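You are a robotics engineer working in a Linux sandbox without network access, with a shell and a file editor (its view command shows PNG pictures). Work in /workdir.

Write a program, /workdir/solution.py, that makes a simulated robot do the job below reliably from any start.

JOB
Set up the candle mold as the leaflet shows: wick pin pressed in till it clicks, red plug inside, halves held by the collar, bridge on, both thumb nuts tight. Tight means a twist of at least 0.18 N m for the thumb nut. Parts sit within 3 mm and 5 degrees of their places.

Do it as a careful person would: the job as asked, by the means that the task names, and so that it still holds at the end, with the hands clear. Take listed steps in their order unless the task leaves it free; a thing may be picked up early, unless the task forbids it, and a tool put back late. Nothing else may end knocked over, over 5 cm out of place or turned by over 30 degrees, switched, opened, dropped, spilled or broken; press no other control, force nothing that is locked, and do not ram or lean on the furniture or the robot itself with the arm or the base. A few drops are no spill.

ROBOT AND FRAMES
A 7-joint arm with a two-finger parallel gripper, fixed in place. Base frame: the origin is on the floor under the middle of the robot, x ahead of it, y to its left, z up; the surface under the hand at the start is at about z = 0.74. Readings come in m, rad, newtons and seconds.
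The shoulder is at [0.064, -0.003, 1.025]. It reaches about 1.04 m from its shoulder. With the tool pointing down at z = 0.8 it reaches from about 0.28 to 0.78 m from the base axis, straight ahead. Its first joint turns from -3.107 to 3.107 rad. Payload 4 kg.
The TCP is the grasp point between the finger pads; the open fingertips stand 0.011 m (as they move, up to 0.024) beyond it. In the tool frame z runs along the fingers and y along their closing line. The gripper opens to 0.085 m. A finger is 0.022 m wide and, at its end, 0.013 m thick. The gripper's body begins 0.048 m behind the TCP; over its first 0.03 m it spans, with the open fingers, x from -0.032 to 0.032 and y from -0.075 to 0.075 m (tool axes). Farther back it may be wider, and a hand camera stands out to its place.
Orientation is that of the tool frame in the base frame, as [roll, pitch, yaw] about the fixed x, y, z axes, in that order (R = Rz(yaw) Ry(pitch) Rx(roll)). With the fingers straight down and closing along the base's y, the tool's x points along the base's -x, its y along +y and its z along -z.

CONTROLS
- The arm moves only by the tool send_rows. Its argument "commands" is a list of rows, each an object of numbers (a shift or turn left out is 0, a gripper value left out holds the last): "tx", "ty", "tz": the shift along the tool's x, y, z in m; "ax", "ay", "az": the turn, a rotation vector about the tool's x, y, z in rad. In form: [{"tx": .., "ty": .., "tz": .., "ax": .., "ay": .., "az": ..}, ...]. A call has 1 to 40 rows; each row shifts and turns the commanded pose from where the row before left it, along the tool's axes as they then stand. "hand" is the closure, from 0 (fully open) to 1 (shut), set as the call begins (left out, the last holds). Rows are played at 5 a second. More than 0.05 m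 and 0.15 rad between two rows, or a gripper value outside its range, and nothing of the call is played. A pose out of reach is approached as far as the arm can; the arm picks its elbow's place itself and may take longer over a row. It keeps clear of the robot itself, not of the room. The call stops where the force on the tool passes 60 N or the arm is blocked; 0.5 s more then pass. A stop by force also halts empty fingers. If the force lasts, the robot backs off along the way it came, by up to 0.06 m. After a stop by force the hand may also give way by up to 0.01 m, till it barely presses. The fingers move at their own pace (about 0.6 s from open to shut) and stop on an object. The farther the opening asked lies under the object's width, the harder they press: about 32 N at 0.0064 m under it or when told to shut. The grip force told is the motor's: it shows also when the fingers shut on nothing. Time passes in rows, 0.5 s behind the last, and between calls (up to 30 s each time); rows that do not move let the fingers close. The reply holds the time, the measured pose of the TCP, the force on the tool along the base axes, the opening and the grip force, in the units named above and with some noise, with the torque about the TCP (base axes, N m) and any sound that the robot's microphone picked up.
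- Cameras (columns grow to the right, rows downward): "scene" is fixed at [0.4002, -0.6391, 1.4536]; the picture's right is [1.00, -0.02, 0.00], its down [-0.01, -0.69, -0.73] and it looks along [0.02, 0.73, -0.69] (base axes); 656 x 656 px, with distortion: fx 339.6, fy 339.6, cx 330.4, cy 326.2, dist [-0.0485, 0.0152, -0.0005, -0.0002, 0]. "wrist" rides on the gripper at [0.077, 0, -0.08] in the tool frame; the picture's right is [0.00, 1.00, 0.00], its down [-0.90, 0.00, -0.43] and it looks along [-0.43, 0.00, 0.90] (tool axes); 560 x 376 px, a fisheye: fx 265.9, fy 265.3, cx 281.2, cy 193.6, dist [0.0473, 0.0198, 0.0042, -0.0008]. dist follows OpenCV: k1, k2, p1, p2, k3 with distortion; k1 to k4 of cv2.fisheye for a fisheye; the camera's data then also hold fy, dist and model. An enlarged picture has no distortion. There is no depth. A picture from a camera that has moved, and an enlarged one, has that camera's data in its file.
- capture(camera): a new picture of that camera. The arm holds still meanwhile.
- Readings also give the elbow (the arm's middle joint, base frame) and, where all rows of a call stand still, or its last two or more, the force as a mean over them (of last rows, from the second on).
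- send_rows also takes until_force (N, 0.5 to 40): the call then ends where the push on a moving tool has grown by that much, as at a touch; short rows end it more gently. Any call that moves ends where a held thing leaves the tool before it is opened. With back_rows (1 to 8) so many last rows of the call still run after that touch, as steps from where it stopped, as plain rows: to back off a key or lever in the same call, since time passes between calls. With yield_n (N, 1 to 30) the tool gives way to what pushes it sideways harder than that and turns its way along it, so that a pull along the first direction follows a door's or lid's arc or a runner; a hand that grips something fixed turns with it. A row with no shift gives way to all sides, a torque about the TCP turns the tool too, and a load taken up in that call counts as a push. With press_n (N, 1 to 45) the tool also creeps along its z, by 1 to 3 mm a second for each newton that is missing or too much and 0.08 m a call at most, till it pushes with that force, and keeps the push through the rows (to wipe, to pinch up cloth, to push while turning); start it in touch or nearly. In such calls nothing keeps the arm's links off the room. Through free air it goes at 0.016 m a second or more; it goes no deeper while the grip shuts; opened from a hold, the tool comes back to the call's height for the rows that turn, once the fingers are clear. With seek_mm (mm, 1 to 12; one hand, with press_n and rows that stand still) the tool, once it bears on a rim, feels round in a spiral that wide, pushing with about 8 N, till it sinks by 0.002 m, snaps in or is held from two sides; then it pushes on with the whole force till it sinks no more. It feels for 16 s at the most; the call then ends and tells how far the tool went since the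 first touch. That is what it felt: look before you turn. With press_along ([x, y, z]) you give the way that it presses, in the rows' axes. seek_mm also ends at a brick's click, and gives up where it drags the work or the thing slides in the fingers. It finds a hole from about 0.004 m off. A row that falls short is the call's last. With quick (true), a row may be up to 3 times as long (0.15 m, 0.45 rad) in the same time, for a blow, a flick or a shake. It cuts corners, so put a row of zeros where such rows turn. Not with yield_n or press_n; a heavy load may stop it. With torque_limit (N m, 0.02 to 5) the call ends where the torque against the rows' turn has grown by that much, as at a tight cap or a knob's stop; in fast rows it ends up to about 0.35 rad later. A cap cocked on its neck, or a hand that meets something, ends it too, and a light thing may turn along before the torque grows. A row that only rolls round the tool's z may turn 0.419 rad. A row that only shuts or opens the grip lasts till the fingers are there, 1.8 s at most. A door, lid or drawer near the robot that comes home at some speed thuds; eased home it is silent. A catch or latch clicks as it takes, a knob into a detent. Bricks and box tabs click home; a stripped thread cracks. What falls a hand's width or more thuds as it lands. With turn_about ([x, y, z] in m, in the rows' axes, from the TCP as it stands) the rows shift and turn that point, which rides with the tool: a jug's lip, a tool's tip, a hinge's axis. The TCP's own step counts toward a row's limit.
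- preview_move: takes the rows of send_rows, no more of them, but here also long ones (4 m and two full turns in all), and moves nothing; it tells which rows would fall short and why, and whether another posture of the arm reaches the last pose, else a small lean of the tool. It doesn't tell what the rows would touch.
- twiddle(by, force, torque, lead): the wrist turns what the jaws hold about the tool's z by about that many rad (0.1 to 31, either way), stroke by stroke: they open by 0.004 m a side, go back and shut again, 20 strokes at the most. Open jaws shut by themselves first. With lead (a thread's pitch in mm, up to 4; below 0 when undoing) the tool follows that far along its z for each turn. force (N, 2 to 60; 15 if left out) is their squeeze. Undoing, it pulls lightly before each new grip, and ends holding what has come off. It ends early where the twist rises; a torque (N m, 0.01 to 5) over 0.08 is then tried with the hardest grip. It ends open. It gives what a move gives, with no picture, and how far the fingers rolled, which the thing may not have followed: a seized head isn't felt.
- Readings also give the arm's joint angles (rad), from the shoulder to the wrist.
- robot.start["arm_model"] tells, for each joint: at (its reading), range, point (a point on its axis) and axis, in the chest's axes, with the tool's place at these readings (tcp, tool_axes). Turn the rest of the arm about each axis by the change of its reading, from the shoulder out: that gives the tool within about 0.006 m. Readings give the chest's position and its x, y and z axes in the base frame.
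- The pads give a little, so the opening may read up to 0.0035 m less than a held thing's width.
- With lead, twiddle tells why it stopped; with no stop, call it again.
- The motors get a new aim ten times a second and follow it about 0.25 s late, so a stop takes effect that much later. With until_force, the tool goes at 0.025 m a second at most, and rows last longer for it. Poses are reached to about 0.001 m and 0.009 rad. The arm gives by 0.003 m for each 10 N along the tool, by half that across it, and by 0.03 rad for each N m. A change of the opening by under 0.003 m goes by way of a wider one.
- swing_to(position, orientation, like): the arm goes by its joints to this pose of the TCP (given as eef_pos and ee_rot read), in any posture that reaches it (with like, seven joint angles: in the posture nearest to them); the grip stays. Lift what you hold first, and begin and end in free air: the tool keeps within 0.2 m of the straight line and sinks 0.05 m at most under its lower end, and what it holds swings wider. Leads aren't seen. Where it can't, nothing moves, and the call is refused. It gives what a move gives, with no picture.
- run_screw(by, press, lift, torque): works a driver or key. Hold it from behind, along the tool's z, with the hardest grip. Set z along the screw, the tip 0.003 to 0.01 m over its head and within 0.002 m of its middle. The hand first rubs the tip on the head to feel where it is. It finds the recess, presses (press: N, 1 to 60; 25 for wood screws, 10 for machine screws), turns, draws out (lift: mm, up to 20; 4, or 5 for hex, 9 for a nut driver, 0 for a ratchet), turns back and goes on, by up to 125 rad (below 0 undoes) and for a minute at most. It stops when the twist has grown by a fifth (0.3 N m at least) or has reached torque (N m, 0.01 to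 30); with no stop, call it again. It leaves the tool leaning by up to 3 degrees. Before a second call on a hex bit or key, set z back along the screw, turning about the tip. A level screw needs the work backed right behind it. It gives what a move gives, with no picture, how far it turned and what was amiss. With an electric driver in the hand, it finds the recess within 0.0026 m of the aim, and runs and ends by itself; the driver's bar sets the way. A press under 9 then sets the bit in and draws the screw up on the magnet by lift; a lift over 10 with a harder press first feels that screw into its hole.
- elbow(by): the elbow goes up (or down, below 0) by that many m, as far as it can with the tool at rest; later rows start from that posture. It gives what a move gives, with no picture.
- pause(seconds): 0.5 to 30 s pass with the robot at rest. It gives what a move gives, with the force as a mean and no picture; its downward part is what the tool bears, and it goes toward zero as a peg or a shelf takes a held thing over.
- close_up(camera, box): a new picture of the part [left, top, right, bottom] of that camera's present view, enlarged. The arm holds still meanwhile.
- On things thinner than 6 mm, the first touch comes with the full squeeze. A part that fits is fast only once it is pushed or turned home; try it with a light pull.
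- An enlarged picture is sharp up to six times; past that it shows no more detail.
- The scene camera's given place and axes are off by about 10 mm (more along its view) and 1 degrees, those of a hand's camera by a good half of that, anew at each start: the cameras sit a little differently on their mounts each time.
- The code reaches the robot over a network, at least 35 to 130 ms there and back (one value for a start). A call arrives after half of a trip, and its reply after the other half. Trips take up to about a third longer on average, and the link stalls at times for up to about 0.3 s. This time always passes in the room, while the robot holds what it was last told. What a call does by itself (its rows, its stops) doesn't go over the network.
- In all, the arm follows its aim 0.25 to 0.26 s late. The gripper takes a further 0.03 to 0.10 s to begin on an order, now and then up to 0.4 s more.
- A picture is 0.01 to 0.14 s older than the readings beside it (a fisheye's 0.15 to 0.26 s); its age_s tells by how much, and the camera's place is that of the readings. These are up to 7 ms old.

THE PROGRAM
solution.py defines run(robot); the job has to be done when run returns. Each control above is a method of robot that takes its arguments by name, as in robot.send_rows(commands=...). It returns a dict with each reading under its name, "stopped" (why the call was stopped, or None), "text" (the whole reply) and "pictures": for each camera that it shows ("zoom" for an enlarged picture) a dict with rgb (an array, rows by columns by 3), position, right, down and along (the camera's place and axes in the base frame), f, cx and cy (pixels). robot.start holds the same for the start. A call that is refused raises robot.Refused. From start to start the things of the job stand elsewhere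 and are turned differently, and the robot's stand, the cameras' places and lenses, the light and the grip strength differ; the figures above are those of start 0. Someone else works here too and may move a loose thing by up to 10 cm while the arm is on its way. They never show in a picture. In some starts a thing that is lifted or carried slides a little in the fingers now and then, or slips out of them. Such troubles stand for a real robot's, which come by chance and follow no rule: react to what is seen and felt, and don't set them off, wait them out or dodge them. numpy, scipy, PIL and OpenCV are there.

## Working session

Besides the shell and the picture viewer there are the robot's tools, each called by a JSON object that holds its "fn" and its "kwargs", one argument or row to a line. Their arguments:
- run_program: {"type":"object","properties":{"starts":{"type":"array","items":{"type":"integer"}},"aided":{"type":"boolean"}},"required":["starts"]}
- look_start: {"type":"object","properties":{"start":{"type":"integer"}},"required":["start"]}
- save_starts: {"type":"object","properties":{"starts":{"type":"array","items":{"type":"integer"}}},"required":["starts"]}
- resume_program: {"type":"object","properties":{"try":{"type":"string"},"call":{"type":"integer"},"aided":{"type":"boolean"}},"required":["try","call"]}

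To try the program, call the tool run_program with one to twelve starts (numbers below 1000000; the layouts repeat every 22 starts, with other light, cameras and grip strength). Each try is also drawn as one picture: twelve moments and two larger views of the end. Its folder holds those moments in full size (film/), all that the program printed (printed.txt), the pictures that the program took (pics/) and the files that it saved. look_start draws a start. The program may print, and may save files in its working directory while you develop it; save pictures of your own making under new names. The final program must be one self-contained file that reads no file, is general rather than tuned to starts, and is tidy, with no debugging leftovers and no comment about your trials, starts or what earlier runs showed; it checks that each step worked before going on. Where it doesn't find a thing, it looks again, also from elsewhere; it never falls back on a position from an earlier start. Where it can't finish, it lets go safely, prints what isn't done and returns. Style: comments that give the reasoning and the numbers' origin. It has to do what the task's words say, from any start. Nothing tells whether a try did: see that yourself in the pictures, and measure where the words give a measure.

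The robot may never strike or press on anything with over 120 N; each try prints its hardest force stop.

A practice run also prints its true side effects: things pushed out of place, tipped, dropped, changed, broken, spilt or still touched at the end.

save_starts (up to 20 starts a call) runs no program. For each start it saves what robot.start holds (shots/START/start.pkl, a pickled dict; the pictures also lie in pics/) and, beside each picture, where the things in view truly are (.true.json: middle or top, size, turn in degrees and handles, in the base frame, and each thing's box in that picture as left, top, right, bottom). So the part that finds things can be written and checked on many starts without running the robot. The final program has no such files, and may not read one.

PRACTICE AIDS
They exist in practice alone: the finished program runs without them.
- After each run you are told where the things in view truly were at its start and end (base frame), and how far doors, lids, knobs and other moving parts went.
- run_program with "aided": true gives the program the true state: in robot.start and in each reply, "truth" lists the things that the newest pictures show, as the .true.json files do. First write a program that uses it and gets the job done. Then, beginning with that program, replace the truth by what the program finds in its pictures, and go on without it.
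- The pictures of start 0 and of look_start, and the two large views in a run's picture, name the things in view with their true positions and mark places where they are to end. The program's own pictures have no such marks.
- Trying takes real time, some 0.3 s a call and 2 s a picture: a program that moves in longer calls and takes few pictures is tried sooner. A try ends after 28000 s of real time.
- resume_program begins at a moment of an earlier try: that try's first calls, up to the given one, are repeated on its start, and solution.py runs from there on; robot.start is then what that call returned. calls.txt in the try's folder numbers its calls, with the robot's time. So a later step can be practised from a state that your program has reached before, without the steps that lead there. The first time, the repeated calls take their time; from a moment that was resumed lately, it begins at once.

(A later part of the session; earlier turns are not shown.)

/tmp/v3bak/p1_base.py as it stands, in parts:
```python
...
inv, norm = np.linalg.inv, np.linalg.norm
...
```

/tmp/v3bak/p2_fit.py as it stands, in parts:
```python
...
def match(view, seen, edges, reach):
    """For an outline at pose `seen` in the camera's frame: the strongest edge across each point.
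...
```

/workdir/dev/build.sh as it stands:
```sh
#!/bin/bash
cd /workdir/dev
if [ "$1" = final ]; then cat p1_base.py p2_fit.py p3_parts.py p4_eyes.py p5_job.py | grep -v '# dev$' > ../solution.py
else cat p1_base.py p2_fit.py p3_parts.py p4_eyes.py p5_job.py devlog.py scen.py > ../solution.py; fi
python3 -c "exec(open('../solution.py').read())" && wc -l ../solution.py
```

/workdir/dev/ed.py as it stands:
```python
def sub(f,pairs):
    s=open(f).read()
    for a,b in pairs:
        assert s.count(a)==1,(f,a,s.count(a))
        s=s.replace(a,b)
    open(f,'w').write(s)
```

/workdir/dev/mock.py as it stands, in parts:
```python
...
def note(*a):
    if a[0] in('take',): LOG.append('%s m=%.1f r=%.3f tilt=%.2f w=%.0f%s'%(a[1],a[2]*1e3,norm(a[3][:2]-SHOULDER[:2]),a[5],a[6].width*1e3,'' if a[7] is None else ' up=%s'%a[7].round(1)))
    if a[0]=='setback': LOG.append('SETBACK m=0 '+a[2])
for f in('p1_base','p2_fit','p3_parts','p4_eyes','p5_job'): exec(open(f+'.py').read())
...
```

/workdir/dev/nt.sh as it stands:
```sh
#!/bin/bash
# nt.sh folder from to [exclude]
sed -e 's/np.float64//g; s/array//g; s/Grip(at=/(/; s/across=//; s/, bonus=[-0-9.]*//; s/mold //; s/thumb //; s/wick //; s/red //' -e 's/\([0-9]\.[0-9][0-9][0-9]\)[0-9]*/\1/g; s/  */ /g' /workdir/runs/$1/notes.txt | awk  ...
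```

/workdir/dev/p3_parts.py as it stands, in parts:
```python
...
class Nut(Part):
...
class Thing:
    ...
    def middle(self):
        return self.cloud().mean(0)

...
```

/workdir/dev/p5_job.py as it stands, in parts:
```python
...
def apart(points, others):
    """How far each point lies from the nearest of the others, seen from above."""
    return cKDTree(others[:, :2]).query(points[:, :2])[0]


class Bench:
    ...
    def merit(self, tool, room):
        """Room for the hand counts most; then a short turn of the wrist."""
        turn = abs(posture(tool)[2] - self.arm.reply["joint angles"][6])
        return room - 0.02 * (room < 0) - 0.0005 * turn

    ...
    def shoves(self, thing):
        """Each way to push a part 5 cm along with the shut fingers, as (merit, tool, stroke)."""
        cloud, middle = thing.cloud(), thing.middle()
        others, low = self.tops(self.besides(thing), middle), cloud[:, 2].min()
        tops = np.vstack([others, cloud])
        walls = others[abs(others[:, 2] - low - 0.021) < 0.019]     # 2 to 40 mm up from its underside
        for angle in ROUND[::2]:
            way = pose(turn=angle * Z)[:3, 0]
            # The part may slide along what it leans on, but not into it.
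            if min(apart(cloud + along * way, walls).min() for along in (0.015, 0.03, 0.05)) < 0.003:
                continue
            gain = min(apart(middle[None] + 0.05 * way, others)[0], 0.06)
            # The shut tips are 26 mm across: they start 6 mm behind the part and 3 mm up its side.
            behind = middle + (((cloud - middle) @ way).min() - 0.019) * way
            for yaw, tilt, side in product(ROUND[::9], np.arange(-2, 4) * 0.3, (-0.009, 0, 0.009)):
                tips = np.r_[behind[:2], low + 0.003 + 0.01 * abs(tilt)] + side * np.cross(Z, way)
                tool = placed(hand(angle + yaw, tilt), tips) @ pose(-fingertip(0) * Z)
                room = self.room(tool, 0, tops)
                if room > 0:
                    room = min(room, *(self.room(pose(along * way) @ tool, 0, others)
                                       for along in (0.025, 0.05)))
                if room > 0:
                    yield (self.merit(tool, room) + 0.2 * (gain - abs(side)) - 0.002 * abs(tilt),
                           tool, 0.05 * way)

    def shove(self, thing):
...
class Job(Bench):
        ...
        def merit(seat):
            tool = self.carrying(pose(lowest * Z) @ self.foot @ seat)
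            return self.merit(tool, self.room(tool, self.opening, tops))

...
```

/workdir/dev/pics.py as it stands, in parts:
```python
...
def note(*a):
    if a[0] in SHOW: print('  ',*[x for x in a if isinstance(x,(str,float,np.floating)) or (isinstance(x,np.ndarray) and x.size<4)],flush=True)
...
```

```bash
cd /workdir/dev; python3 - <<'E'
from ed import sub
sub('p5_job.py',[("np.arange(-2, 4) * 0.3, (-0.009","(-0.3, 0, 0.3), (-0.009"),
("""                    yield (self.merit(tool, room) + 0.2 * (gain - abs(side)) - 0.002 * abs(tilt),
                           tool, 0.05 * way)
""","""                    yield self.merit(tool, room) + 0.2 * (gain - abs(side)), tool, 0.05 * way
""")])
E
sed -i "s/    if a\[0\]=='setback'/    if a[0]=='shove': LOG.append('SHOVE m=0 '+a[1])\n    if a[0]=='setback'/" mock.py
(OMP_NUM_THREADS=1 python3 mock.py 0 1 2 3 4 5 6 7 8 9 10 > /tmp/m1.txt 2>&1 &); OMP_NUM_THREADS=1 python3 mock.py 11 12 13 14 15 16 17 18 19 20 21 | cut -c1-260; sleep 15; cut -c1-260 /tmp/m1.txt
```

```text
11 The mold is set up.
   t=451 wick pin m=6.1 r=0.766 tilt=-0.50 w=5 | bridge m=7.7 r=0.687 tilt=0.00 w=20 | thumb nut m=6.8 r=0.583 tilt=0.00 w=28
12 The mold is set up.
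   t=453 wick pin m=6.3 r=0.697 tilt=-0.50 w=5 | red plug m=7.9 r=0.519 tilt=0.00 w=37 | bridge m=7.9 r=0.708 tilt=0.00 w=20
13 The mold is set up.
   t=457 wick pin m=6.2 r=0.740 tilt=-0.50 w=5 | bridge m=7.4 r=0.649 tilt=0.00 w=20
14 The mold is set up.
   t=443 wick pin m=6.1 r=0.766 tilt=-0.50 w=5 | red plug m=7.8 r=0.583 tilt=0.00 w=37 | bridge m=7.6 r=0.694 tilt=0.00 w=20 | thumb nut m=7.8 r=0.568 tilt=0.00 w=28
15 The mold is set up.
   t=448 wick pin m=6.1 r=0.784 tilt=-0.50 w=5 | bridge m=7.3 r=0.683 tilt=0.00 w=20
16 The mold is set up.
   t=448 wick pin m=6.3 r=0.717 tilt=-0.50 w=5 | bridge m=5.6 r=0.638 tilt=0.00 w=20
17 The mold is set up.
   t=445 wick pin m=6.3 r=0.717 tilt=-0.50 w=5 | bridge m=7.8 r=0.656 tilt=0.00 w=20
18 The mold is set up.
   t=459 wick pin m=6.3 r=0.697 tilt=-0.50 w=5 | bridge m=7.6 r=0.657 tilt=0.00 w=20
19 The mold is set up.
   t=447 wick pin m=6.3 r=0.717 tilt=-0.50 w=5 | red plug m=7.8 r=0.589 tilt=0.00 w=37 | bridge m=7.2 r=0.624 tilt=0.00 w=20
20 The mold is set up.
   t=444 wick pin m=5.7 r=0.855 tilt=-0.50 w=5 | mold half m=7.3 r=0.509 tilt=0.00 w=46 | mold half m=7.3 r=0.563 tilt=0.00 w=46
21 The mold is set up.
   t=492 wick pin m=6.2 r=0.740 tilt=-0.50 w=5 | mold half m=1.8 r=0.716 tilt=-0.20 w=46 up=[0. 0. 1.] | collar m=7.8 r=0.563 tilt=0.00 w=58 | bridge m=7.8 r=0.707 tilt=0.00 w=20
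0 The mold is set up.
   t=451 wick pin m=5.9 r=0.808 tilt=-0.50 w=5 | mold half m=7.3 r=0.508 tilt=0.00 w=46
1 The mold is set up.
   t=486 wick pin m=5.7 r=0.855 tilt=-0.50 w=5 | mold half m=2.8 r=0.820 tilt=0.40 w=46 up=[0. 0. 1.] | bridge m=7.5 r=0.673 tilt=0.00 w=20
2 The mold is set up.
   t=482 wick pin m=6.0 r=0.793 tilt=-0.50 w=5 | mold half m=2.4 r=0.748 tilt=-0.20 w=46 up=[0. 0. 1.] | bridge m=7.3 r=0.686 tilt=0.00 w=20
3 The mold is set up.
   t=447 wick pin m=5.9 r=0.835 tilt=-0.50 w=5 | mold half m=7.3 r=0.508 tilt=0.00 w=46 | bridge m=7.8 r=0.711 tilt=0.00 w=20
4 The mold is set up.
   t=483 wick pin m=5.9 r=0.829 tilt=-0.50 w=5 | mold half m=-4.6 r=0.870 tilt=1.00 w=44 up=[0. 0. 1.] | bridge m=7.4 r=0.714 tilt=0.00 w=20
5 The mold is set up.
   t=446 wick pin m=6.0 r=0.807 tilt=-0.50 w=5 | red plug m=7.7 r=0.596 tilt=0.00 w=37 | bridge m=7.6 r=0.678 tilt=0.00 w=20
6 The mold is set up.
   t=455 wick pin m=6.3 r=0.697 tilt=-0.50 w=5 | bridge m=7.8 r=0.680 tilt=0.00 w=20 | thumb nut m=7.8 r=0.585 tilt=0.00 w=28
7 The mold is set up.
   t=447 wick pin m=6.1 r=0.766 tilt=-0.50 w=5 | mold half m=7.4 r=0.662 tilt=0.00 w=46 | bridge m=7.5 r=0.603 tilt=0.00 w=20
8 The mold is set up.
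   t=454 wick pin m=6.1 r=0.762 tilt=-0.50 w=5 | bridge m=7.2 r=0.619 tilt=0.00 w=20
9 The mold is set up.
   t=451 wick pin m=5.9 r=0.835 tilt=-0.50 w=5 | red plug m=7.6 r=0.612 tilt=0.00 w=37 | bridge m=7.6 r=0.666 tilt=0.00 w=20
10 The mold is set up.
   t=449 wick pin m=6.2 r=0.740 tilt=-0.50 w=5 | bridge m=7.4 r=0.674 tilt=0.00 w=20 | thumb nut m=7.7 r=0.531 tilt=0.00 w=28
```

```bash
cd /workdir/dev; python3 - <<'E'
from ed import sub
sub('p5_job.py',[
("""            gain = min(apart(middle[None] + 0.05 * way, others)[0], 0.06)
""","""            end = middle + 0.05 * way       # best in the open, and mid-way in the arm's reach
            gain = min(apart(end[None], others)[0], 0.06) - 0.1 * abs(end[0] - 0.55)
""")])
E
cat > scen.py <<'E'
def _scenario(rng):
    names=[k.name for k in (Pin,Plug,Half,Collar,Bridge,Nut)]
    _INJ.append([Nut.name,'check_foot',0,round(rng.uniform(.85,1),2)])
    _INJ.append([Nut.name,*[('check_foot',1),('present',2),('present',3)][rng.choice(3)],round(rng.uniform(.5,1),2)])
    for k in rng.choice(5,2,p=np.array([1,1.5,2,1.2,1.3])/7):
        ph=[('check_foot',0),('check_foot',1),('present',2),('present',3),('bring',0)][rng.choice(5,p=[.4,.3,.15,.08,.07])]
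        _INJ.append([names[k],*ph,round(rng.uniform(.7,1),2)])
    note('inject',str(_INJ))
E
./build.sh
```

```text
1716 ../solution.py
```

{"fn": "run_program", "kwargs": {
  "starts": [116,117,118,119,120,121,122,123],
  "aided": true
}}

```text
start 116: the program ran to its end; ended at 2049 s after 835 calls; force stops 0; side effects: none; picture: runs/033_start116/film.png
truly, at the start (base frame, m): mold plug middle [0.597, 0.23, 0.749], turned 171.0 degrees; mold half middle [0.472, 0.074, 0.78], turned -29.0 degrees; mold half middle [0.494, -0.029, 0.78], turned -172.0 degrees; mold collar middle [0.531, -0.119, 0.749], turned 102.0 degrees; wick bridge middle [0.72, -0.165, 0.746], turned 47.0 degrees; wick pin middle [0.708, 0.256, 0.804], turned 180.0 degrees; thumb nut middle [0.628, -0.14, 0.748], turned 121.0 degrees; thumb nut middle [0.582, -0.248, 0.748], turned 151.0 degrees; mold foot middle [0.64, 0.02, 0.799], turned -90.0 degrees
truly, at the end (base frame, m): mold plug middle [0.64, 0.019, 0.765], turned 138.0 degrees; mold half middle [0.641, 0.031, 0.796], turned 90.0 degrees; mold half middle [0.64, 0.008, 0.796], turned -90.0 degrees; mold collar middle [0.64, 0.02, 0.813], turned 102.0 degrees; wick bridge middle [0.64, 0.019, 0.842], turned 90.0 degrees; wick pin middle [0.64, 0.019, 0.803], turned 141.0 degrees; thumb nut middle [0.64, -0.033, 0.856], turned 178.0 degrees; thumb nut middle [0.64, 0.071, 0.856], turned -147.0 degrees; mold foot middle [0.64, 0.019, 0.799], turned -90.0 degrees
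stand the first half: the mold half slipped out of the fingers
lay the bridge on: the bridge slipped out of the fingers
start the first nut: the thumb nut slipped out of the fingers
start the first nut: the thumb nut slipped out of the fingers
start the second nut: the thumb nut slipped out of the fingers
start the second nut: the thumb nut slipped out of the fingers
start the second nut: the thumb nut slipped out of the fingers
The mold is set up.

start 117: the program ran to its end; ended at 1895 s after 773 calls; force stops 0; side effects: none; picture: runs/033_start117/film.png
truly, at the start (base frame, m): mold plug middle [0.562, 0.385, 0.749], turned 123.0 degrees; mold half middle [0.548, 0.464, 0.78], turned 51.0 degrees; mold half middle [0.624, 0.318, 0.78], turned -118.0 degrees; mold collar middle [0.465, 0.122, 0.749], turned -101.0 degrees; wick bridge middle [0.663, 0.012, 0.746], turned 17.0 degrees; wick pin middle [0.709, 0.406, 0.804], turned 180.0 degrees; thumb nut middle [0.541, -0.064, 0.748], turned -72.0 degrees; thumb nut middle [0.654, -0.065, 0.748], turned -147.0 degrees
truly, at the end (base frame, m): mold plug middle [0.64, 0.169, 0.765], turned 96.0 degrees; mold half middle [0.64, 0.158, 0.796], turned -90.0 degrees; mold half middle [0.641, 0.181, 0.796], turned 89.0 degrees; mold collar middle [0.641, 0.17, 0.813], turned -126.0 degrees; wick bridge middle [0.64, 0.17, 0.842], turned 90.0 degrees; wick pin middle [0.64, 0.17, 0.803], turned 161.0 degrees; thumb nut middle [0.64, 0.118, 0.856], turned -39.0 degrees; thumb nut middle [0.64, 0.222, 0.856], turned -160.0 degrees; mold foot middle [0.64, 0.17, 0.799], turned -90.0 degrees
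put the plug on: the red plug slipped out of the fingers
slide the collar on: the collar slipped out of the fingers
start the first nut: the thumb nut slipped out of the fingers
start the first nut: the thumb nut slipped out of the fingers
start the first nut: something is in the way
The mold is set up.

start 118: the program ran to its end; ended at 3475 s after 1430 calls; force stops 0; side effects: none; picture: runs/033_start118/film.png
truly, at the start (base frame, m): mold plug middle [0.574, 0.143, 0.749], turned -25.0 degrees; mold half middle [0.615, 0.381, 0.78], turned 138.0 degrees; mold half middle [0.529, 0.265, 0.78], turned -57.0 degrees; mold collar middle [0.576, 0.021, 0.749], turned 29.0 degrees; wick bridge middle [0.672, -0.09, 0.746], turned 159.0 degrees; wick pin middle [0.758, 0.306, 0.804], turned 180.0 degrees; thumb nut middle [0.507, -0.065, 0.748], turned -14.0 degrees; thumb nut middle [0.574, -0.104, 0.748], turned 174.0 degrees
truly, at the end (base frame, m): mold plug middle [0.69, 0.07, 0.765], turned -41.0 degrees; mold half middle [0.69, 0.059, 0.796], turned -89.0 degrees; mold half middle [0.69, 0.082, 0.796], turned 91.0 degrees; mold collar middle [0.69, 0.07, 0.813], turned 31.0 degrees; wick bridge middle [0.689, 0.07, 0.842], turned -90.0 degrees; wick pin middle [0.69, 0.07, 0.802], turned -138.0 degrees; thumb nut middle [0.69, 0.018, 0.856], turned -48.0 degrees; thumb nut middle [0.69, 0.122, 0.856], turned 154.0 degrees; mold foot middle [0.69, 0.07, 0.799], turned -90.0 degrees
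press the pin in: the wick pin slipped out of the fingers
press the pin in: the fingers missed the wick pin
press the pin in: the fingers missed the wick pin
press the pin in: the wick pin slipped out of the fingers
put the plug on: the red plug slipped out of the fingers
put the plug on: something is in the way
put the plug on: something is in the way
put the plug on: something is in the way
put the plug on: something is in the way
put the plug on: something is in the way
stand the second half: the mold half slipped out of the fingers
stand the second half: the mold half slipped out of the fingers
stand the second half: the mold half slipped out of the fingers
stand the second half: the mold half slipped out of the fingers
stand the second half: the mold half slipped out of the fingers
stand the second half: the mold half slipped out of the fingers
start the first nut: the thumb nut slipped out of the fingers
start the second nut: the thumb nut slipped out of the fingers
The mold is set up.

start 119: the program ran to its end; ended at 4101 s after 1521 calls; force stops 0; side effects: none; picture: runs/033_start119/film.png
truly, at the start (base frame, m): mold plug middle [0.554, 0.361, 0.749], turned -60.0 degrees; mold half middle [0.615, 0.448, 0.78], turned 77.0 degrees; mold half middle [0.632, 0.366, 0.78], turned -143.0 degrees; mold collar middle [0.585, 0.12, 0.749], turned -78.0 degrees; wick bridge middle [0.726, 0.013, 0.746], turned 117.0 degrees; wick pin middle [0.759, 0.456, 0.804], turned 180.0 degrees; thumb nut middle [0.548, -0.07, 0.748], turned -64.0 degrees; thumb nut middle [0.696, -0.103, 0.748], turned -56.0 degrees; mold foot middle [0.69, 0.22, 0.799], turned -90.0 degrees
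truly, at the end (base frame, m): mold half middle [0.69, 0.208, 0.796], turned -89.0 degrees; mold half middle [0.689, 0.231, 0.796], turned 91.0 degrees; mold collar middle [0.689, 0.22, 0.813], turned -98.0 degrees; wick bridge middle [0.689, 0.219, 0.842], turned 90.0 degrees; wick pin middle [0.69, 0.22, 0.803], turned 177.0 degrees; thumb nut middle [0.694, 0.181, 0.858], turned -44.0 degrees; thumb nut middle [0.69, 0.272, 0.856], turned -69.0 degrees; mold foot middle [0.69, 0.22, 0.799], turned -90.0 degrees
stand the first half: the mold half slipped out of the fingers
stand the second half: the mold half slipped out of the fingers
stand the first half: the mold half slipped out of the fingers
start the first nut: the thumb nut slipped out of the fingers
start the first nut: the thumb nut slipped out of the fingers
start the first nut: the thumb nut slipped out of the fingers
start the first nut: the thumb nut slipped out of the fingers
start the second nut: no thumb nut is to be seen
start the second nut: no thumb nut is to be seen
start the second nut: no thumb nut is to be seen
start the second nut: no thumb nut is to be seen
start the second nut: no thumb nut is to be seen
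start the second nut: no thumb nut is to be seen
start the second nut: no thumb nut is to be seen
start the second nut: no thumb nut is to be seen
Not done: start the second nut; tighten the second nut; try the first nut again

start 120: the program ran to its end; ended at 2497 s after 1083 calls; force stops 0; side effects: none; picture: runs/033_start120/film.png
truly, at the start (base frame, m): mold plug middle [0.532, 0.234, 0.749], turned 18.0 degrees; mold half middle [0.732, 0.092, 0.78], turned -15.0 degrees; mold half middle [0.628, 0.368, 0.78], turned -146.0 degrees; mold collar middle [0.461, 0.112, 0.749], turned 109.0 degrees; wick bridge middle [0.73, -0.074, 0.746], turned -175.0 degrees; wick pin middle [0.708, 0.356, 0.804], turned -180.0 degrees; thumb nut middle [0.578, -0.116, 0.748], turned 39.0 degrees; thumb nut middle [0.633, -0.128, 0.748], turned -132.0 degrees; clay wheel bead middle [0.58, -0.285, 0.748], turned -70.0 degrees; clay bowl bead middle [0.67, -0.285, 0.751], turned -70.0 degrees; clay ball bead middle [0.58, -0.37, 0.755], turned -70.0 degrees; mold foot middle [0.64, 0.12, 0.799], turned -90.0 degrees; clay barrel bead middle [0.66, -0.37, 0.749], turned -70.0 degrees; clay bird middle [0.735, -0.329, 0.763], turned -90.0 degrees
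truly, at the end (base frame, m): mold plug middle [0.639, 0.12, 0.765], turned -5.0 degrees; mold half middle [0.64, 0.109, 0.796], turned -91.0 degrees; mold half middle [0.64, 0.132, 0.796], turned 90.0 degrees; mold collar middle [0.64, 0.121, 0.813], turned 69.0 degrees; wick bridge middle [0.641, 0.12, 0.842], turned 90.0 degrees; wick pin middle [0.64, 0.12, 0.803], turned 132.0 degrees; thumb nut middle [0.607, 0.087, 0.764], turned -132.0 degrees; thumb nut middle [0.633, -0.128, 0.748], turned -132.0 degrees; mold foot middle [0.64, 0.12, 0.799], turned -90.0 degrees
press the pin in: the wick pin slipped out of the fingers
press the pin in: the wick pin slipped out of the fingers
press the pin in: the fingers missed the wick pin
press the pin in: the wick pin slipped out of the fingers
lay the bridge on: the bridge slipped out of the fingers
lay the bridge on: the bridge slipped out of the fingers
start the first nut: the thumb nut slipped out of the fingers
start the first nut: the thumb nut slipped out of the fingers
start the first nut: something is in the way
start the first nut: something is in the way
start the first nut: something is in the way
start the first nut: something is in the way
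start the first nut: something is in the way
start the first nut: something is in the way
start the first nut: something is in the way
Not done: start the first nut; tighten the first nut; start the second nut; tighten the second nut; try the first nut again

start 121: the program ran to its end; ended at 1633 s after 670 calls; force stops 0; side effects: none; picture: runs/033_start121/film.png
truly, at the start (base frame, m): mold plug middle [0.427, 0.203, 0.749], turned 29.0 degrees; mold half middle [0.673, 0.33, 0.78], turned 106.0 degrees; mold half middle [0.747, 0.173, 0.78], turned 92.0 degrees; mold collar middle [0.485, 0.089, 0.749], turned 15.0 degrees; wick bridge middle [0.746, 0.042, 0.746], turned -68.0 degrees; wick pin middle [0.709, 0.406, 0.804], turned 180.0 degrees; thumb nut middle [0.642, 0.027, 0.748], turned -138.0 degrees; thumb nut middle [0.559, 0.0, 0.748], turned -66.0 degrees; clay ball bead middle [0.58, -0.32, 0.755], turned -70.0 degrees; clay wheel bead middle [0.58, -0.235, 0.748], turned -70.0 degrees; clay barrel bead middle [0.66, -0.32, 0.749], turned -70.0 degrees; clay bowl bead middle [0.67, -0.235, 0.751], turned -70.0 degrees; totem foot middle [0.63, -0.45, 0.761], turned -90.0 degrees; clay bird middle [0.735, -0.28, 0.763], turned -90.0 degrees
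truly, at the end (base frame, m): mold plug middle [0.64, 0.17, 0.765], turned 3.0 degrees; mold half middle [0.64, 0.159, 0.796], turned -90.0 degrees; mold half middle [0.64, 0.182, 0.796], turned 90.0 degrees; mold collar middle [0.64, 0.17, 0.813], turned -13.0 degrees; wick bridge middle [0.641, 0.17, 0.842], turned -90.0 degrees; wick pin middle [0.64, 0.17, 0.803], turned 160.0 degrees; thumb nut middle [0.64, 0.118, 0.856], turned 5.0 degrees; thumb nut middle [0.64, 0.222, 0.856], turned -108.0 degrees; mold foot middle [0.64, 0.17, 0.799], turned -90.0 degrees
stand the first half: the mold half slipped out of the fingers
slide the collar on: the collar slipped out of the fingers
start the first nut: the thumb nut slipped out of the fingers
start the second nut: the thumb nut slipped out of the fingers
The mold is set up.

start 122: the program ran to its end; ended at 1466 s after 626 calls; force stops 0; side effects: none; picture: runs/033_start122/film.png
truly, at the start (base frame, m): mold plug middle [0.559, 0.143, 0.749], turned 154.0 degrees; mold half middle [0.752, 0.08, 0.78], turned 131.0 degrees; mold half middle [0.471, 0.101, 0.78], turned -153.0 degrees; mold collar middle [0.52, -0.073, 0.749], turned -54.0 degrees; wick bridge middle [0.767, -0.043, 0.746], turned -108.0 degrees; wick pin middle [0.708, 0.256, 0.804], turned 180.0 degrees; thumb nut middle [0.611, -0.259, 0.748], turned -150.0 degrees; thumb nut middle [0.594, -0.196, 0.748], turned 93.0 degrees; mold foot middle [0.64, 0.02, 0.799], turned -90.0 degrees
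truly, at the end (base frame, m): mold plug middle [0.64, 0.02, 0.765], turned 131.0 degrees; mold half middle [0.64, 0.008, 0.796], turned -90.0 degrees; mold half middle [0.64, 0.031, 0.796], turned 90.0 degrees; mold collar middle [0.64, 0.019, 0.813], turned -74.0 degrees; wick bridge middle [0.64, 0.02, 0.842], turned -90.0 degrees; wick pin middle [0.64, 0.02, 0.803], turned 83.0 degrees; thumb nut middle [0.64, -0.032, 0.856], turned -163.0 degrees; thumb nut middle [0.64, 0.072, 0.856], turned 74.0 degrees; mold foot middle [0.64, 0.02, 0.799], turned -90.0 degrees
press the pin in: the wick pin slipped out of the fingers
lay the bridge on: the bridge slipped out of the fingers
start the first nut: the thumb nut slipped out of the fingers
start the first nut: the thumb nut slipped out of the fingers
The mold is set up.

start 123: the program ran to its end; ended at 2040 s after 806 calls; force stops 0; side effects: none; picture: runs/033_start123/film.png
truly, at the start (base frame, m): mold plug middle [0.457, 0.172, 0.749], turned 102.0 degrees; mold half middle [0.741, 0.134, 0.78], turned 29.0 degrees; mold half middle [0.437, 0.353, 0.78], turned 70.0 degrees; mold collar middle [0.44, -0.01, 0.749], turned 173.0 degrees; wick bridge middle [0.707, -0.053, 0.746], turned 0.0 degrees; wick pin middle [0.709, 0.356, 0.804], turned 180.0 degrees; thumb nut middle [0.423, -0.118, 0.748], turned -15.0 degrees; thumb nut middle [0.716, -0.135, 0.748], turned -100.0 degrees; mold foot middle [0.64, 0.12, 0.799], turned -90.0 degrees
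truly, at the end (base frame, m): mold plug middle [0.64, 0.12, 0.765], turned 71.0 degrees; mold half middle [0.64, 0.109, 0.796], turned -90.0 degrees; mold half middle [0.64, 0.132, 0.796], turned 90.0 degrees; mold collar middle [0.64, 0.12, 0.813], turned 174.0 degrees; wick bridge middle [0.64, 0.12, 0.842], turned 91.0 degrees; wick pin middle [0.64, 0.12, 0.803], turned 148.0 degrees; thumb nut middle [0.64, 0.068, 0.856], turned 96.0 degrees; thumb nut middle [0.64, 0.172, 0.856], turned -109.0 degrees; mold foot middle [0.64, 0.12, 0.799], turned -90.0 degrees
stand the first half: the mold half slipped out of the fingers
stand the first half: the mold half slipped out of the fingers
lay the bridge on: the bridge isn't where it was
start the first nut: the thumb nut slipped out of the fingers
start the first nut: the thumb nut slipped out of the fingers
The mold is set up.
```

```bash
cd /workdir; for s in 116 117 118 119 120 121 122 123; do echo == $s; dev/nt.sh 033_start$s 0 9999 | grep -A3 -E "shove" | cut -c1-170| head -40; done
```

```text
== 116
== 117
== 118
== 119
== 120
[201 t=490] shove pin 0.019 [ 0.6 -0.05 0.77] [ 0.19 0.23 -0.96] [-38.3 32.14 0. ]
[217 t=556] located pin 0.843 [(6.0), (2.0)] [-0.08 -1. 0. ] | err [-0.3 0.6 -0.4] tilt 89.9/90
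[227 t=588] located pin 0.838 [(6.0), (2.0)] [-0.48 -0.88 0. ] | err [-0.6 0.1 -0. ] tilt 89.7/90
[227 t=588] take pin -0.009 [0.56 0.05 0.74] tilt 0.600 ((0, 0, 0.104), ([0., 1., 0.]), width=0.005) [-1. -0. 0.]
== 121
== 122
== 123
[650 t=1454] shove nut 0.005 [0.61 0.04 0.79] [ 0.19 0.23 -0.96] [-38.3 32.14 0. ]
[666 t=1497] located nut 0.903 1.010 [-0.05 -0.03 -1. ] | err [-0.4 -0.4 1.6] tilt 176.7/180
[666 t=1497] take nut -0.022 [0.6 0.08 0.77] tilt 0.200 ((0, 0, 0.013), ([0., 1., 0.]), width=0.027) [-0. -0. -1.]
[675 t=1537] shut nut 0.028
```

```bash
cd /workdir; dev/nt.sh 033_start120 700 9999 | grep -E "take|setback|STOP|shove|located|drop" | head -50; echo; dev/nt.sh 033_start119 560 1100 | grep -E "take|setback|STOP|shove|located|drop|traces|edged|twist" | head -70
```

```text
[705 t=1492] located nut 0.823 0.900 [-0. 0.01 1. ] | err [0.3 0.1 0.5] tilt 0.3/0
[705 t=1492] take nut 0.008 [ 0.58 -0.12 0.74] tilt 0.000 ((0, 0, 0.013), ([0., 1., 0.]), width=0.027) None
 ## drop ['nut', 'present', -1, 0.82] at [0.61 0.09 0.9 ]
[722 t=1536] setback start the first nut the nut slipped out of the fingers
[759 t=1598] located nut 0.784 0.820 [-0. -0.01 1. ] | err [0.5 0.2 0.6] tilt 0.4/0
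[769 t=1642] located nut 0.733 0.860 [ 0.01 -0.04 -1. ] | err [-0.3 -0. 1.2] tilt 177.8/180
[769 t=1642] take nut -0.043 [0.61 0.09 0.77] tilt -0.600 ((0, 0, 0.013), ([0., 1., 0.]), width=0.027) [ 1. 0. -0.]
[771 t=1679] setback start the first nut something is in the way
[809 t=1745] located nut 0.782 0.820 [ 0.12 -0.03 -0.99] | err [0.1 0.2 5.9] tilt 172.9/0
[821 t=1786] located nut 0.732 0.850 [-0.01 0.04 -1. ] | err [-0.3 -0.2 1. ] tilt 177.7/180
[821 t=1786] take nut -0.045 [0.61 0.09 0.77] tilt 1.000 ((0, 0, 0.013), ([0., 1., 0.]), width=0.027) [-1. 0. 0.]
[823 t=1811] setback start the first nut something is in the way
[861 t=1875] located nut 0.816 0.880 [-0. -0. 1.] | err [ 0.4 -0.1 0.6] tilt 0.2/0
[872 t=1918] located nut 0.723 0.850 [-0. 0.06 -1. ] | err [-0.4 -0.1 1.2] tilt 176.5/180
[872 t=1918] take nut -0.047 [0.61 0.09 0.77] tilt 0.200 ((0, 0, 0.013), ([0., 1., 0.]), width=0.027) [-0. -0. -1.]
[875 t=1950] setback start the first nut something is in the way
[913 t=2013] located nut 0.816 0.880 [-0. -0. 1.] | err [0.4 0. 0.3] tilt 0.2/0
[924 t=2052] located nut 0.725 0.840 [-0.01 -0.02 -1. ] | err [-0.3 0. 1. ] tilt 178.9/180
[924 t=2052] take nut -0.047 [0.61 0.09 0.77] tilt 1.000 ((0, 0, 0.013), ([0., 1., 0.]), width=0.027) [-1. -0. 0.]
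[926 t=2077] setback start the first nut something is in the way
[964 t=2139] located nut 0.805 0.870 [ 0. -0. 1.] | err [ 0.5 -0.1 0.7] tilt 0.2/0
[975 t=2180] located nut 0.721 0.830 [-0.01 0. -1. ] | err [-0.4 -0.2 0.7] tilt 179.1/180
[975 t=2180] take nut -0.047 [0.61 0.09 0.77] tilt -0.600 ((0, 0, 0.013), ([0., 1., 0.]), width=0.027) [ 1. 0. -0.]
[977 t=2205] setback start the first nut something is in the way
[1015 t=2272] located nut 0.784 0.820 [-0. -0.01 1. ] | err [ 0.5 -0. 0.2] tilt 0.4/0
[1026 t=2315] located nut 0.728 0.850 [-0.07 0.01 -1. ] | err [-0.5 -0.1 1.2] tilt 175.9/180
[1026 t=2315] take nut -0.048 [0.61 0.09 0.77] tilt -0.600 ((0, 0, 0.013), ([0., 1., 0.]), width=0.027) [ 1. 0. -0.]
[1028 t=2348] setback start the first nut something is in the way
[1067 t=2416] located nut 0.821 0.890 [0. 0. 1.] | err [0.3 0.1 0.6] tilt 0.1/0
[1077 t=2460] located nut 0.726 0.850 [ 0.03 -0.02 -1. ] | err [-0.1 0.1 1.2] tilt 177.9/180
[1077 t=2460] take nut -0.048 [0.61 0.09 0.77] tilt 1.000 ((0, 0, 0.013), ([0., 1., 0.]), width=0.027) [-1. 0. 0.]
[1080 t=2491] setback start the first nut something is in the way

[569 t=1022] traces nut 0.604 [ 0.55 -0.07]
[580 t=1052] edged nut 0.940 0.998 | err [-0.4 0.1 0.1] tilt 0.1/0
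[580 t=1052] located nut 0.804 0.870 [ 0. -0. 1.] | err [-0.4 0.1 0.1] tilt 0.1/0
[580 t=1052] traces nut 0.539 [ 0.7 -0.11]
[590 t=1101] edged nut 0.793 1.000 | err [-0.3 0.1 -0.5] tilt 0.2/0
[590 t=1101] located nut 0.786 0.840 [ 0. -0. 1.] | err [-0.3 0.1 -0.5] tilt 0.2/0
[590 t=1101] take nut 0.008 [ 0.55 -0.07 0.74] tilt 0.000 ((0, 0, 0.013), ([0., 1., 0.]), width=0.027) None
 ## drop ['nut', 'check_foot', -1, 0.97] at [0.69 0.18 0.9 ]
[611 t=1144] setback start the first nut the nut slipped out of the fingers
[636 t=1177] traces nut 0.539 [ 0.7 -0.1]
[646 t=1204] located nut 0.797 0.860 [-0.16 -0.16 -0.97] | err [-1. -0.2 5.5] tilt 166.9/0
[646 t=1204] traces nut 0.036 [0.72 0.17]
[656 t=1246] located nut 0.229 0.140 [-0.55 0.55 0.63] | err [ 0.2 -1.4 0.9] tilt 50.9/17
[656 t=1246] traces nut 0.014 [0.75 0.15]
[666 t=1289] located nut 0.100 -0.150 [0.22 0.97 0.07] | err [ 48.9 -62.4 -104.8] tilt 86.2/17
[666 t=1289] traces nut 0.010 [0.79 0.13]
[676 t=1330] located nut -0.000 -0.460 [-0.98 0.1 0.18] | err [ 109.9 -46.8 -104.7] tilt 79.3/17
[676 t=1330] traces nut 0.009 [0.81 0.11]
[688 t=1369] located nut 0.000 -0.000 [ 1. -0. 0.] | err [ 229.1 -47.1 -104.1] tilt 90.0/17
[688 t=1369] take nut -0.011 [ 0.7 -0.11 0.76] tilt -0.400 ((0, 0, 0.013), ([0., 1., 0.]), width=0.027) [ 1. -0. -0.]
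 !! [696 t=1403] ['STOP stopped in row 6: the held thing left the tool; the commanded pose is now the measuone']
[696 t=1403] setback start the first nut the nut slipped out of the fingers
[724 t=1440] traces nut 0.546 [ 0.7 -0.11]
[735 t=1469] edged nut 0.967 0.999 | err [0.4 0.3 0. ] tilt 0.8/0
[735 t=1469] located nut 0.802 0.860 [0.01 0. 1. ] | err [0.4 0.3 0. ] tilt 0.8/0
[735 t=1469] traces nut 0.030 [0.72 0.17]
[746 t=1510] located nut 0.216 0.130 [ 0.76 -0.04 0.65] | err [ 0.2 -1.3 0.6] tilt 49.6/17
[746 t=1510] traces nut 0.020 [ 0.62 -0.18]
[757 t=1555] located nut 0.307 0.260 [-0.62 -0.68 0.4 ] | err [-82.6 -79.2 5.6] tilt 66.6/0
[757 t=1555] traces nut 0.020 [ 0.63 -0.23]
[767 t=1598] located nut 0.332 0.260 [-0.77 0.08 0.63] | err [ -77.1 -159.4 16.4] tilt 50.9/0
[767 t=1598] traces nut 0.011 [0.75 0.15]
[777 t=1643] located nut 0.104 -0.150 [-0.99 -0.13 0.04] | err [ 46.8 -56.5 -104.7] tilt 87.5/17
[777 t=1643] take nut 0.008 [ 0.7 -0.11 0.74] tilt 0.000 ((0, 0, 0.013), ([0., 1., 0.]), width=0.027) None
 !! [795 t=1683] ['heard: thud', 'STOP stopped in row 10: the held thing left the tool; the commanded pose is now the measuone']
[795 t=1683] setback start the first nut the nut slipped out of the fingers
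[822 t=1719] traces nut 0.211 [0.7 0.1]
[833 t=1746] edged nut 0.733 1.000 | err [ 0.1 -0.4 0.1] tilt 0.1/0
[833 t=1746] located nut 0.825 0.920 [-0. -0. 1.] | err [ 0.1 -0.4 0.1] tilt 0.1/0
[833 t=1746] traces nut 0.040 [0.72 0.17]
[844 t=1786] located nut 0.224 0.140 [-0.21 -0.75 0.62] | err [ 0.4 -1.3 0.7] tilt 51.4/17
[844 t=1786] traces nut 0.018 [0.75 0.15]
[854 t=1828] located nut 0.099 -0.160 [ 0.27 -0.96 -0.04] | err [47.4 36.3 5.7] tilt 92.3/0
[854 t=1828] traces nut 0.014 [0.79 0.12]
[864 t=1868] located nut -0.000 -0.460 [ 0.53 -0.83 0.19] | err [116.3 30.8 5.2] tilt 78.8/0
[864 t=1868] traces nut 0.012 [0.82 0.11]
[875 t=1909] located nut 0.000 -0.000 [ 0.85 -0.04 0.52] | err [203.3 71.3 4.7] tilt 58.4/0
[875 t=1909] take nut 0.006 [0.7 0.09 0.74] tilt 0.000 ((0, 0, 0.013), ([0., 1., 0.]), width=0.027) None
[910 t=2021] twist [ 0.43 51.71 119.23] 
[913 t=2069] twist [ 0.63 51.91 120.33] 
[918 t=2129] twist [ 0.63 51.91 119.73] 
 !! [921 t=2161] ['fingers rolled: 5.149', 'STOP the twist at the wrist rose to the torque asked for']
[921 t=2161] twist [ 0.53 51.81 121.43] the twist at the wrist rose to the torque asked for
[929 t=2172] traces nut 0.211 [0.7 0.1]
[940 t=2201] located nut 0.010 -0.550 [0.12 0.99 0.08] | err [ -0.3 -75.9 -104.7] tilt 85.5/16
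[940 t=2201] traces nut 0.042 [0.67 0.07]
[950 t=2240] located nut 0.000 -0.000 [-0.91 0.36 0.21] | err [ 106.7 -85.2 -104. ] tilt 78.1/16
[950 t=2240] traces nut 0.041 [0.72 0.17]
[960 t=2277] located nut 0.222 0.140 [0.18 0.75 0.64] | err [ 0.1 -1.2 0.3] tilt 50.6/16
[960 t=2277] traces nut 0.031 [0.67 0.11]
[970 t=2319] located nut 0.003 -0.450 [-0.95 0.32 0.04] | err [ -20.1 -49.3 -104.6] tilt 87.7/16
[970 t=2319] traces nut 0.020 [0.7 0.13]
[980 t=2361] edged nut 0.234 0.803 | err [-2.2 -1.4 7.3] tilt 42.3/16
[980 t=2361] located nut 0.267 0.210 [ 0.21 -0.56 0.8 ] | err [-0.7 0.5 3. ] tilt 36.6/16
[980 t=2361] setback start the second nut no nut is to be seen
[1006 t=2416] traces nut 0.094 [ 0.68 -0.15]
[1016 t=2444] located nut 0.266 0.130 [-0.23 -0.91 0.34] | err [ 14.7 -361.5 -85.8] tilt 69.9/16
[1016 t=2444] traces nut 0.089 [ 0.73 -0.17]
[1026 t=2480] located nut 0.326 0.470 [-0.7 -0.16 0.7 ] | err [ 17.4 -362.9 -91.1] tilt 45.7/16
[1026 t=2480] traces nut 0.072 [ 0.62 -0.22]
```

```bash
cd /workdir; dev/nt.sh 033_start118 30 700 | grep -E "take|setback|STOP|shove|located|drop|shut|edged" | head -70; echo; dev/nt.sh 033_start120 30 420 | grep -E "take|setback|STOP|shove|located|drop|shut" | head -40
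```

```text
[31 t=54] take pin 0.006 [0.76 0.31 0.75] tilt -0.500 ((0, 0, 0.091), ([0., 1., 0.]), width=0.005) None
[47 t=96] shut pin 0.005
 ## drop ['pin', 'check_foot', -1, 0.73] at [0.75 0.31 0.94]
[50 t=100] setback press the pin in the pin slipped out of the fingers
[80 t=167] located pin 0.829 [(6.0), (2.0)] [ 0.74 -0.63 -0.23] | err [-0.7 -0.1 3.2] tilt 103.4/103
[80 t=167] take pin -0.008 [0.76 0.3 0.77] tilt 0.200 ((0, 0, 0.06), ([0., 1., 0.]), width=0.005) [ 1. -0. -0.]
[91 t=202] shut pin 0.000
[91 t=202] setback press the pin in the fingers missed the pin
[122 t=274] located pin 0.800 [(6.0), (2.0)] [-0.96 0.05 -0.26] | err [-1. -0.8 3.6] tilt 105.0/103
[132 t=313] located pin 0.819 [(6.0), (2.0)] [ 0.21 0.95 -0.24] | err [-0.8 -0.8 3.5] tilt 104.0/103
[132 t=313] take pin -0.009 [0.77 0.31 0.77] tilt 0.600 ((0, 0, 0.06), ([0., 1., 0.]), width=0.005) [ 1. -0. -0.]
[139 t=344] shut pin 0.000
[139 t=344] setback press the pin in the fingers missed the pin
[170 t=421] located pin 0.823 [(6.0), (2.0)] [ 0.09 0.96 -0.25] | err [-0.8 -0.1 3.4] tilt 104.5/103
[170 t=421] take pin -0.009 [0.78 0.31 0.77] tilt 0.200 ((0, 0, 0.091), ([0., 1., 0.]), width=0.005) [ 1. 0. -0.]
[177 t=454] shut pin 0.005
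[181 t=477] setback press the pin in the pin slipped out of the fingers
[215 t=558] located pin 0.801 [(6.0), (2.0)] [-0.24 -0.97 -0. ] | err [-0.7 -0.6 1.4] tilt 90.1/90
[215 t=558] take pin 0.003 [0.56 0.38 0.74] tilt 1.000 ((0, 0, 0.091), ([0., 1., 0.]), width=0.005) None
[224 t=597] shut pin 0.005
[259 t=653] take plug 0.008 [0.57 0.14 0.74] tilt 0.000 ((0, 0, 0.015), ([0., 1., 0.]), width=0.037) None
[271 t=671] shut plug 0.037
 ## drop ['plug', 'check_foot', -1, 0.88] at [0.67 0.03 0.91]
[276 t=678] setback put the plug on the plug slipped out of the fingers
[316 t=759] edged plug 0.527 0.999 | err [0.1 0.1 2.3] tilt 1.8/0
[316 t=759] located plug 0.902 1.140 [0.01 0.03 1. ] | err [0.1 0.1 2.3] tilt 1.8/0
[316 t=759] take plug -0.024 [0.62 0.04 0.74] tilt 0.000 ((0, 0, 0.015), ([0., 1., 0.]), width=0.037) None
[324 t=792] setback put the plug on something is in the way
[367 t=880] edged plug 0.507 0.999 | err [ 0.1 -0.2 2.2] tilt 1.6/0
[367 t=880] located plug 0.899 1.140 [ 0.02 -0.02 1. ] | err [ 0.1 -0.2 2.2] tilt 1.6/0
[367 t=880] take plug -0.024 [0.62 0.04 0.74] tilt 0.000 ((0, 0, 0.015), ([0., 1., 0.]), width=0.037) None
[375 t=915] setback put the plug on something is in the way
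[417 t=1007] edged plug 0.544 0.999 | err [ 0.1 -0.1 2.4] tilt 0.2/0
[417 t=1007] located plug 0.895 1.140 [-0. -0. 1.] | err [ 0.1 -0.1 2.4] tilt 0.2/0
[417 t=1007] take plug -0.021 [0.62 0.04 0.74] tilt 0.000 ((0, 0, 0.015), ([0., 1., 0.]), width=0.037) None
[428 t=1048] setback put the plug on something is in the way
[472 t=1132] edged plug 0.519 1.000 | err [ 0.2 -0.3 2.3] tilt 1.7/0
[472 t=1132] located plug 0.901 1.140 [0.03 0.01 1. ] | err [ 0.2 -0.3 2.3] tilt 1.7/0
[472 t=1132] take plug -0.025 [0.62 0.04 0.74] tilt 0.000 ((0, 0, 0.015), ([0., 1., 0.]), width=0.037) None
[481 t=1166] setback put the plug on something is in the way
[537 t=1270] edged plug 0.522 0.999 | err [ 0. -0.2 2.3] tilt 2.0/0
[537 t=1270] located plug 0.902 1.140 [ 0.02 -0.03 1. ] | err [ 0. -0.2 2.3] tilt 2.0/0
[537 t=1270] take plug -0.026 [0.62 0.04 0.74] tilt 0.000 ((0, 0, 0.015), ([0., 1., 0.]), width=0.037) None
[545 t=1309] setback put the plug on something is in the way
[588 t=1394] edged plug 0.544 0.999 | err [ 0.3 -0.3 2.1] tilt 0.2/0
[588 t=1394] located plug 0.902 1.140 [0. 0. 1.] | err [ 0.3 -0.3 2.1] tilt 0.2/0
[588 t=1394] take plug -0.012 [0.62 0.04 0.74] tilt -0.200 ((0, 0, 0.015), ([0., 1., 0.]), width=0.037) [0. 0. 1.]
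[599 t=1429] shut plug 0.037
[605 t=1452] take plug 0.008 [0.5 0.13 0.74] tilt 0.000 ((0, 0, 0.015), ([0., 1., 0.]), width=0.037) None
[616 t=1470] shut plug 0.036
[637 t=1500] take half 0.011 [0.52 0.27 0.74] tilt 0.000 ((0.003, 0, 0.064), ([0., 1., 0.]), width=0.045) None
[648 t=1516] shut half 0.046
[677 t=1560] take half 0.010 [0.62 0.37 0.74] tilt 0.000 ((0.011, 0, 0.064), ([0., 1., 0.]), width=0.045) None
[689 t=1579] shut half 0.046
 !! [692 t=1583] ['heard: thud', 'STOP stopped in row 10: the held thing left the tool; the commanded pose is now the measuone']
[692 t=1583] setback stand the second half the half slipped out of the fingers

[31 t=54] take pin 0.006 [0.71 0.36 0.75] tilt -0.500 ((0, 0, 0.091), ([0., 1., 0.]), width=0.005) None
[48 t=89] shut pin 0.005
 ## drop ['pin', 'bring', -1, 0.92] at [0.63 0.11 0.9 ]
[56 t=103] setback press the pin in the pin slipped out of the fingers
[88 t=173] located pin 0.667 [(7.0), (1.0)] [-0.18 -0.97 -0.14] | err [-0.3 0.9 -0.2] tilt 97.9/98
[88 t=173] take pin 0.003 [0.64 0.12 0.77] tilt 1.000 ((0, 0, 0.091), ([0., 1., 0.]), width=0.005) None
[98 t=209] shut pin 0.005
 ## drop ['pin', 'present', -1, 0.85] at [0.62 0.13 0.98]
[104 t=221] setback press the pin in the pin slipped out of the fingers
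[135 t=298] located pin 0.716 [(7.0), (2.0)] [ 0.56 0.82 -0.12] | err [ 0.2 -0.6 -0.1] tilt 97.0/98
[135 t=298] take pin -0.013 [0.65 0.13 0.77] tilt 0.400 ((0, 0, 0.104), ([0., 1., 0.]), width=0.005) [-1. -0. 0.]
[146 t=336] shut pin 0.005
[162 t=381] located pin 0.822 [(6.0), (2.0)] [-0.1 -0.99 0. ] | err [ 0.1 -0.2 -0.1] tilt 89.8/90
[162 t=381] take pin -0.007 [0.47 0.03 0.74] tilt -0.000 ((0, 0, 0.06), ([0., 1., 0.]), width=0.005) [-1. -0. 0.]
[169 t=414] shut pin 0.000
[169 t=414] setback press the pin in the fingers missed the pin
[201 t=490] located pin 0.841 [(2.0), (6.0)] [-1. 0.08 0. ] | err [ 0.2 1.3 -0.4] tilt 90.0/90
[201 t=490] shove pin 0.019 [ 0.6 -0.05 0.77] [ 0.19 0.23 -0.96] [-38.3 32.14 0. ]
[217 t=556] located pin 0.843 [(6.0), (2.0)] [-0.08 -1. 0. ] | err [-0.3 0.6 -0.4] tilt 89.9/90
[227 t=588] located pin 0.838 [(6.0), (2.0)] [-0.48 -0.88 0. ] | err [-0.6 0.1 -0. ] tilt 89.7/90
[227 t=588] take pin -0.009 [0.56 0.05 0.74] tilt 0.600 ((0, 0, 0.104), ([0., 1., 0.]), width=0.005) [-1. -0. 0.]
[235 t=624] shut pin 0.005
 !! [239 t=641] ['STOP stopped in row 12: the held thing left the tool; the commanded pose is now the measuone']
[239 t=641] setback press the pin in the pin slipped out of the fingers
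[272 t=713] located pin 0.819 [(6.0), (2.0)] [-0.01 1. -0. ] | err [-0.3 -0.6 -0.2] tilt 90.1/90
[272 t=713] take pin 0.005 [ 0.44 -0.06 0.74] tilt 1.000 ((0, 0, 0.091), ([0., 1., 0.]), width=0.005) None
[282 t=749] shut pin 0.005
[315 t=799] take plug 0.008 [0.53 0.23 0.74] tilt 0.000 ((0, 0, 0.015), ([0., 1., 0.]), width=0.037) None
[326 t=815] shut plug 0.037
[344 t=841] take half 0.010 [0.64 0.38 0.74] tilt 0.000 ((0.003, 0, 0.064), ([0., 1., 0.]), width=0.045) None
[355 t=857] shut half 0.046
[378 t=892] take half 0.010 [0.72 0.1 0.74] tilt 0.000 ((0.011, 0, 0.064), ([0., 1., 0.]), width=0.045) None
[392 t=911] shut half 0.046
```

```bash
cd /workdir; python3 - <<'E'
import re,glob,numpy as np
from collections import Counter
c=Counter()
for f in sorted(glob.glob('runs/0[23]*/notes.txt')):
    if int(f[5:8])<26: continue
    for l in open(f):
        m=re.match(r'\[(\d+) t=\d+\] located (.*?) (-?\d\.\d+) .* \| err \[(.*?)\] tilt ([\d.]+)/(\S+)',l)
        if m and float(m[3])>0.4 and m[6]!='None':
            e=np.array(m[4].split(),float); a,b=float(m[5]),float(m[6]); k=m[2]
            if k in('red plug','collar','bridge'): a,b=min(a,180-a),min(b,180-b)
            bad=abs(a-b)>15 or np.linalg.norm(e)>4
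            c[k,bad]+=1
            if bad: print(f[5:17],m[1],k,m[3],e,a,b)
print(sorted(c.items()))
E
```

```text
029_start104 603 bridge 0.717 [-0.9 -0.3  1.7] 17.3 0.0
029_start105 798 bridge 0.552 [ 0.2 -0.5  1.4] 15.5 0.0
029_start105 819 bridge 0.709 [-0.1 -0.3  2. ] 19.3 0.0
029_start105 864 bridge 0.718 [-0.6  0.5  2.1] 20.9 0.0
029_start105 907 bridge 0.690 [-0.4  0.2  2. ] 20.3 0.0
029_start105 949 bridge 0.767 [-0.2 -0.4  1.9] 19.4 0.0
029_start105 988 bridge 0.746 [-0.6  0.3  2.2] 21.5 0.0
033_start119 646 thumb nut 0.797 [-1.  -0.2  5.5] 166.9 0.0
033_start120 809 thumb nut 0.782 [0.1 0.2 5.9] 172.9 0.0
[(('bridge', np.False_), 33), (('bridge', True), 7), (('collar', np.False_), 8), (('mold half', np.False_), 61), (('red plug', np.False_), 35), (('thumb nut', np.False_), 117), (('thumb nut', True), 2), (('wick pin', np.False_), 30)]
```

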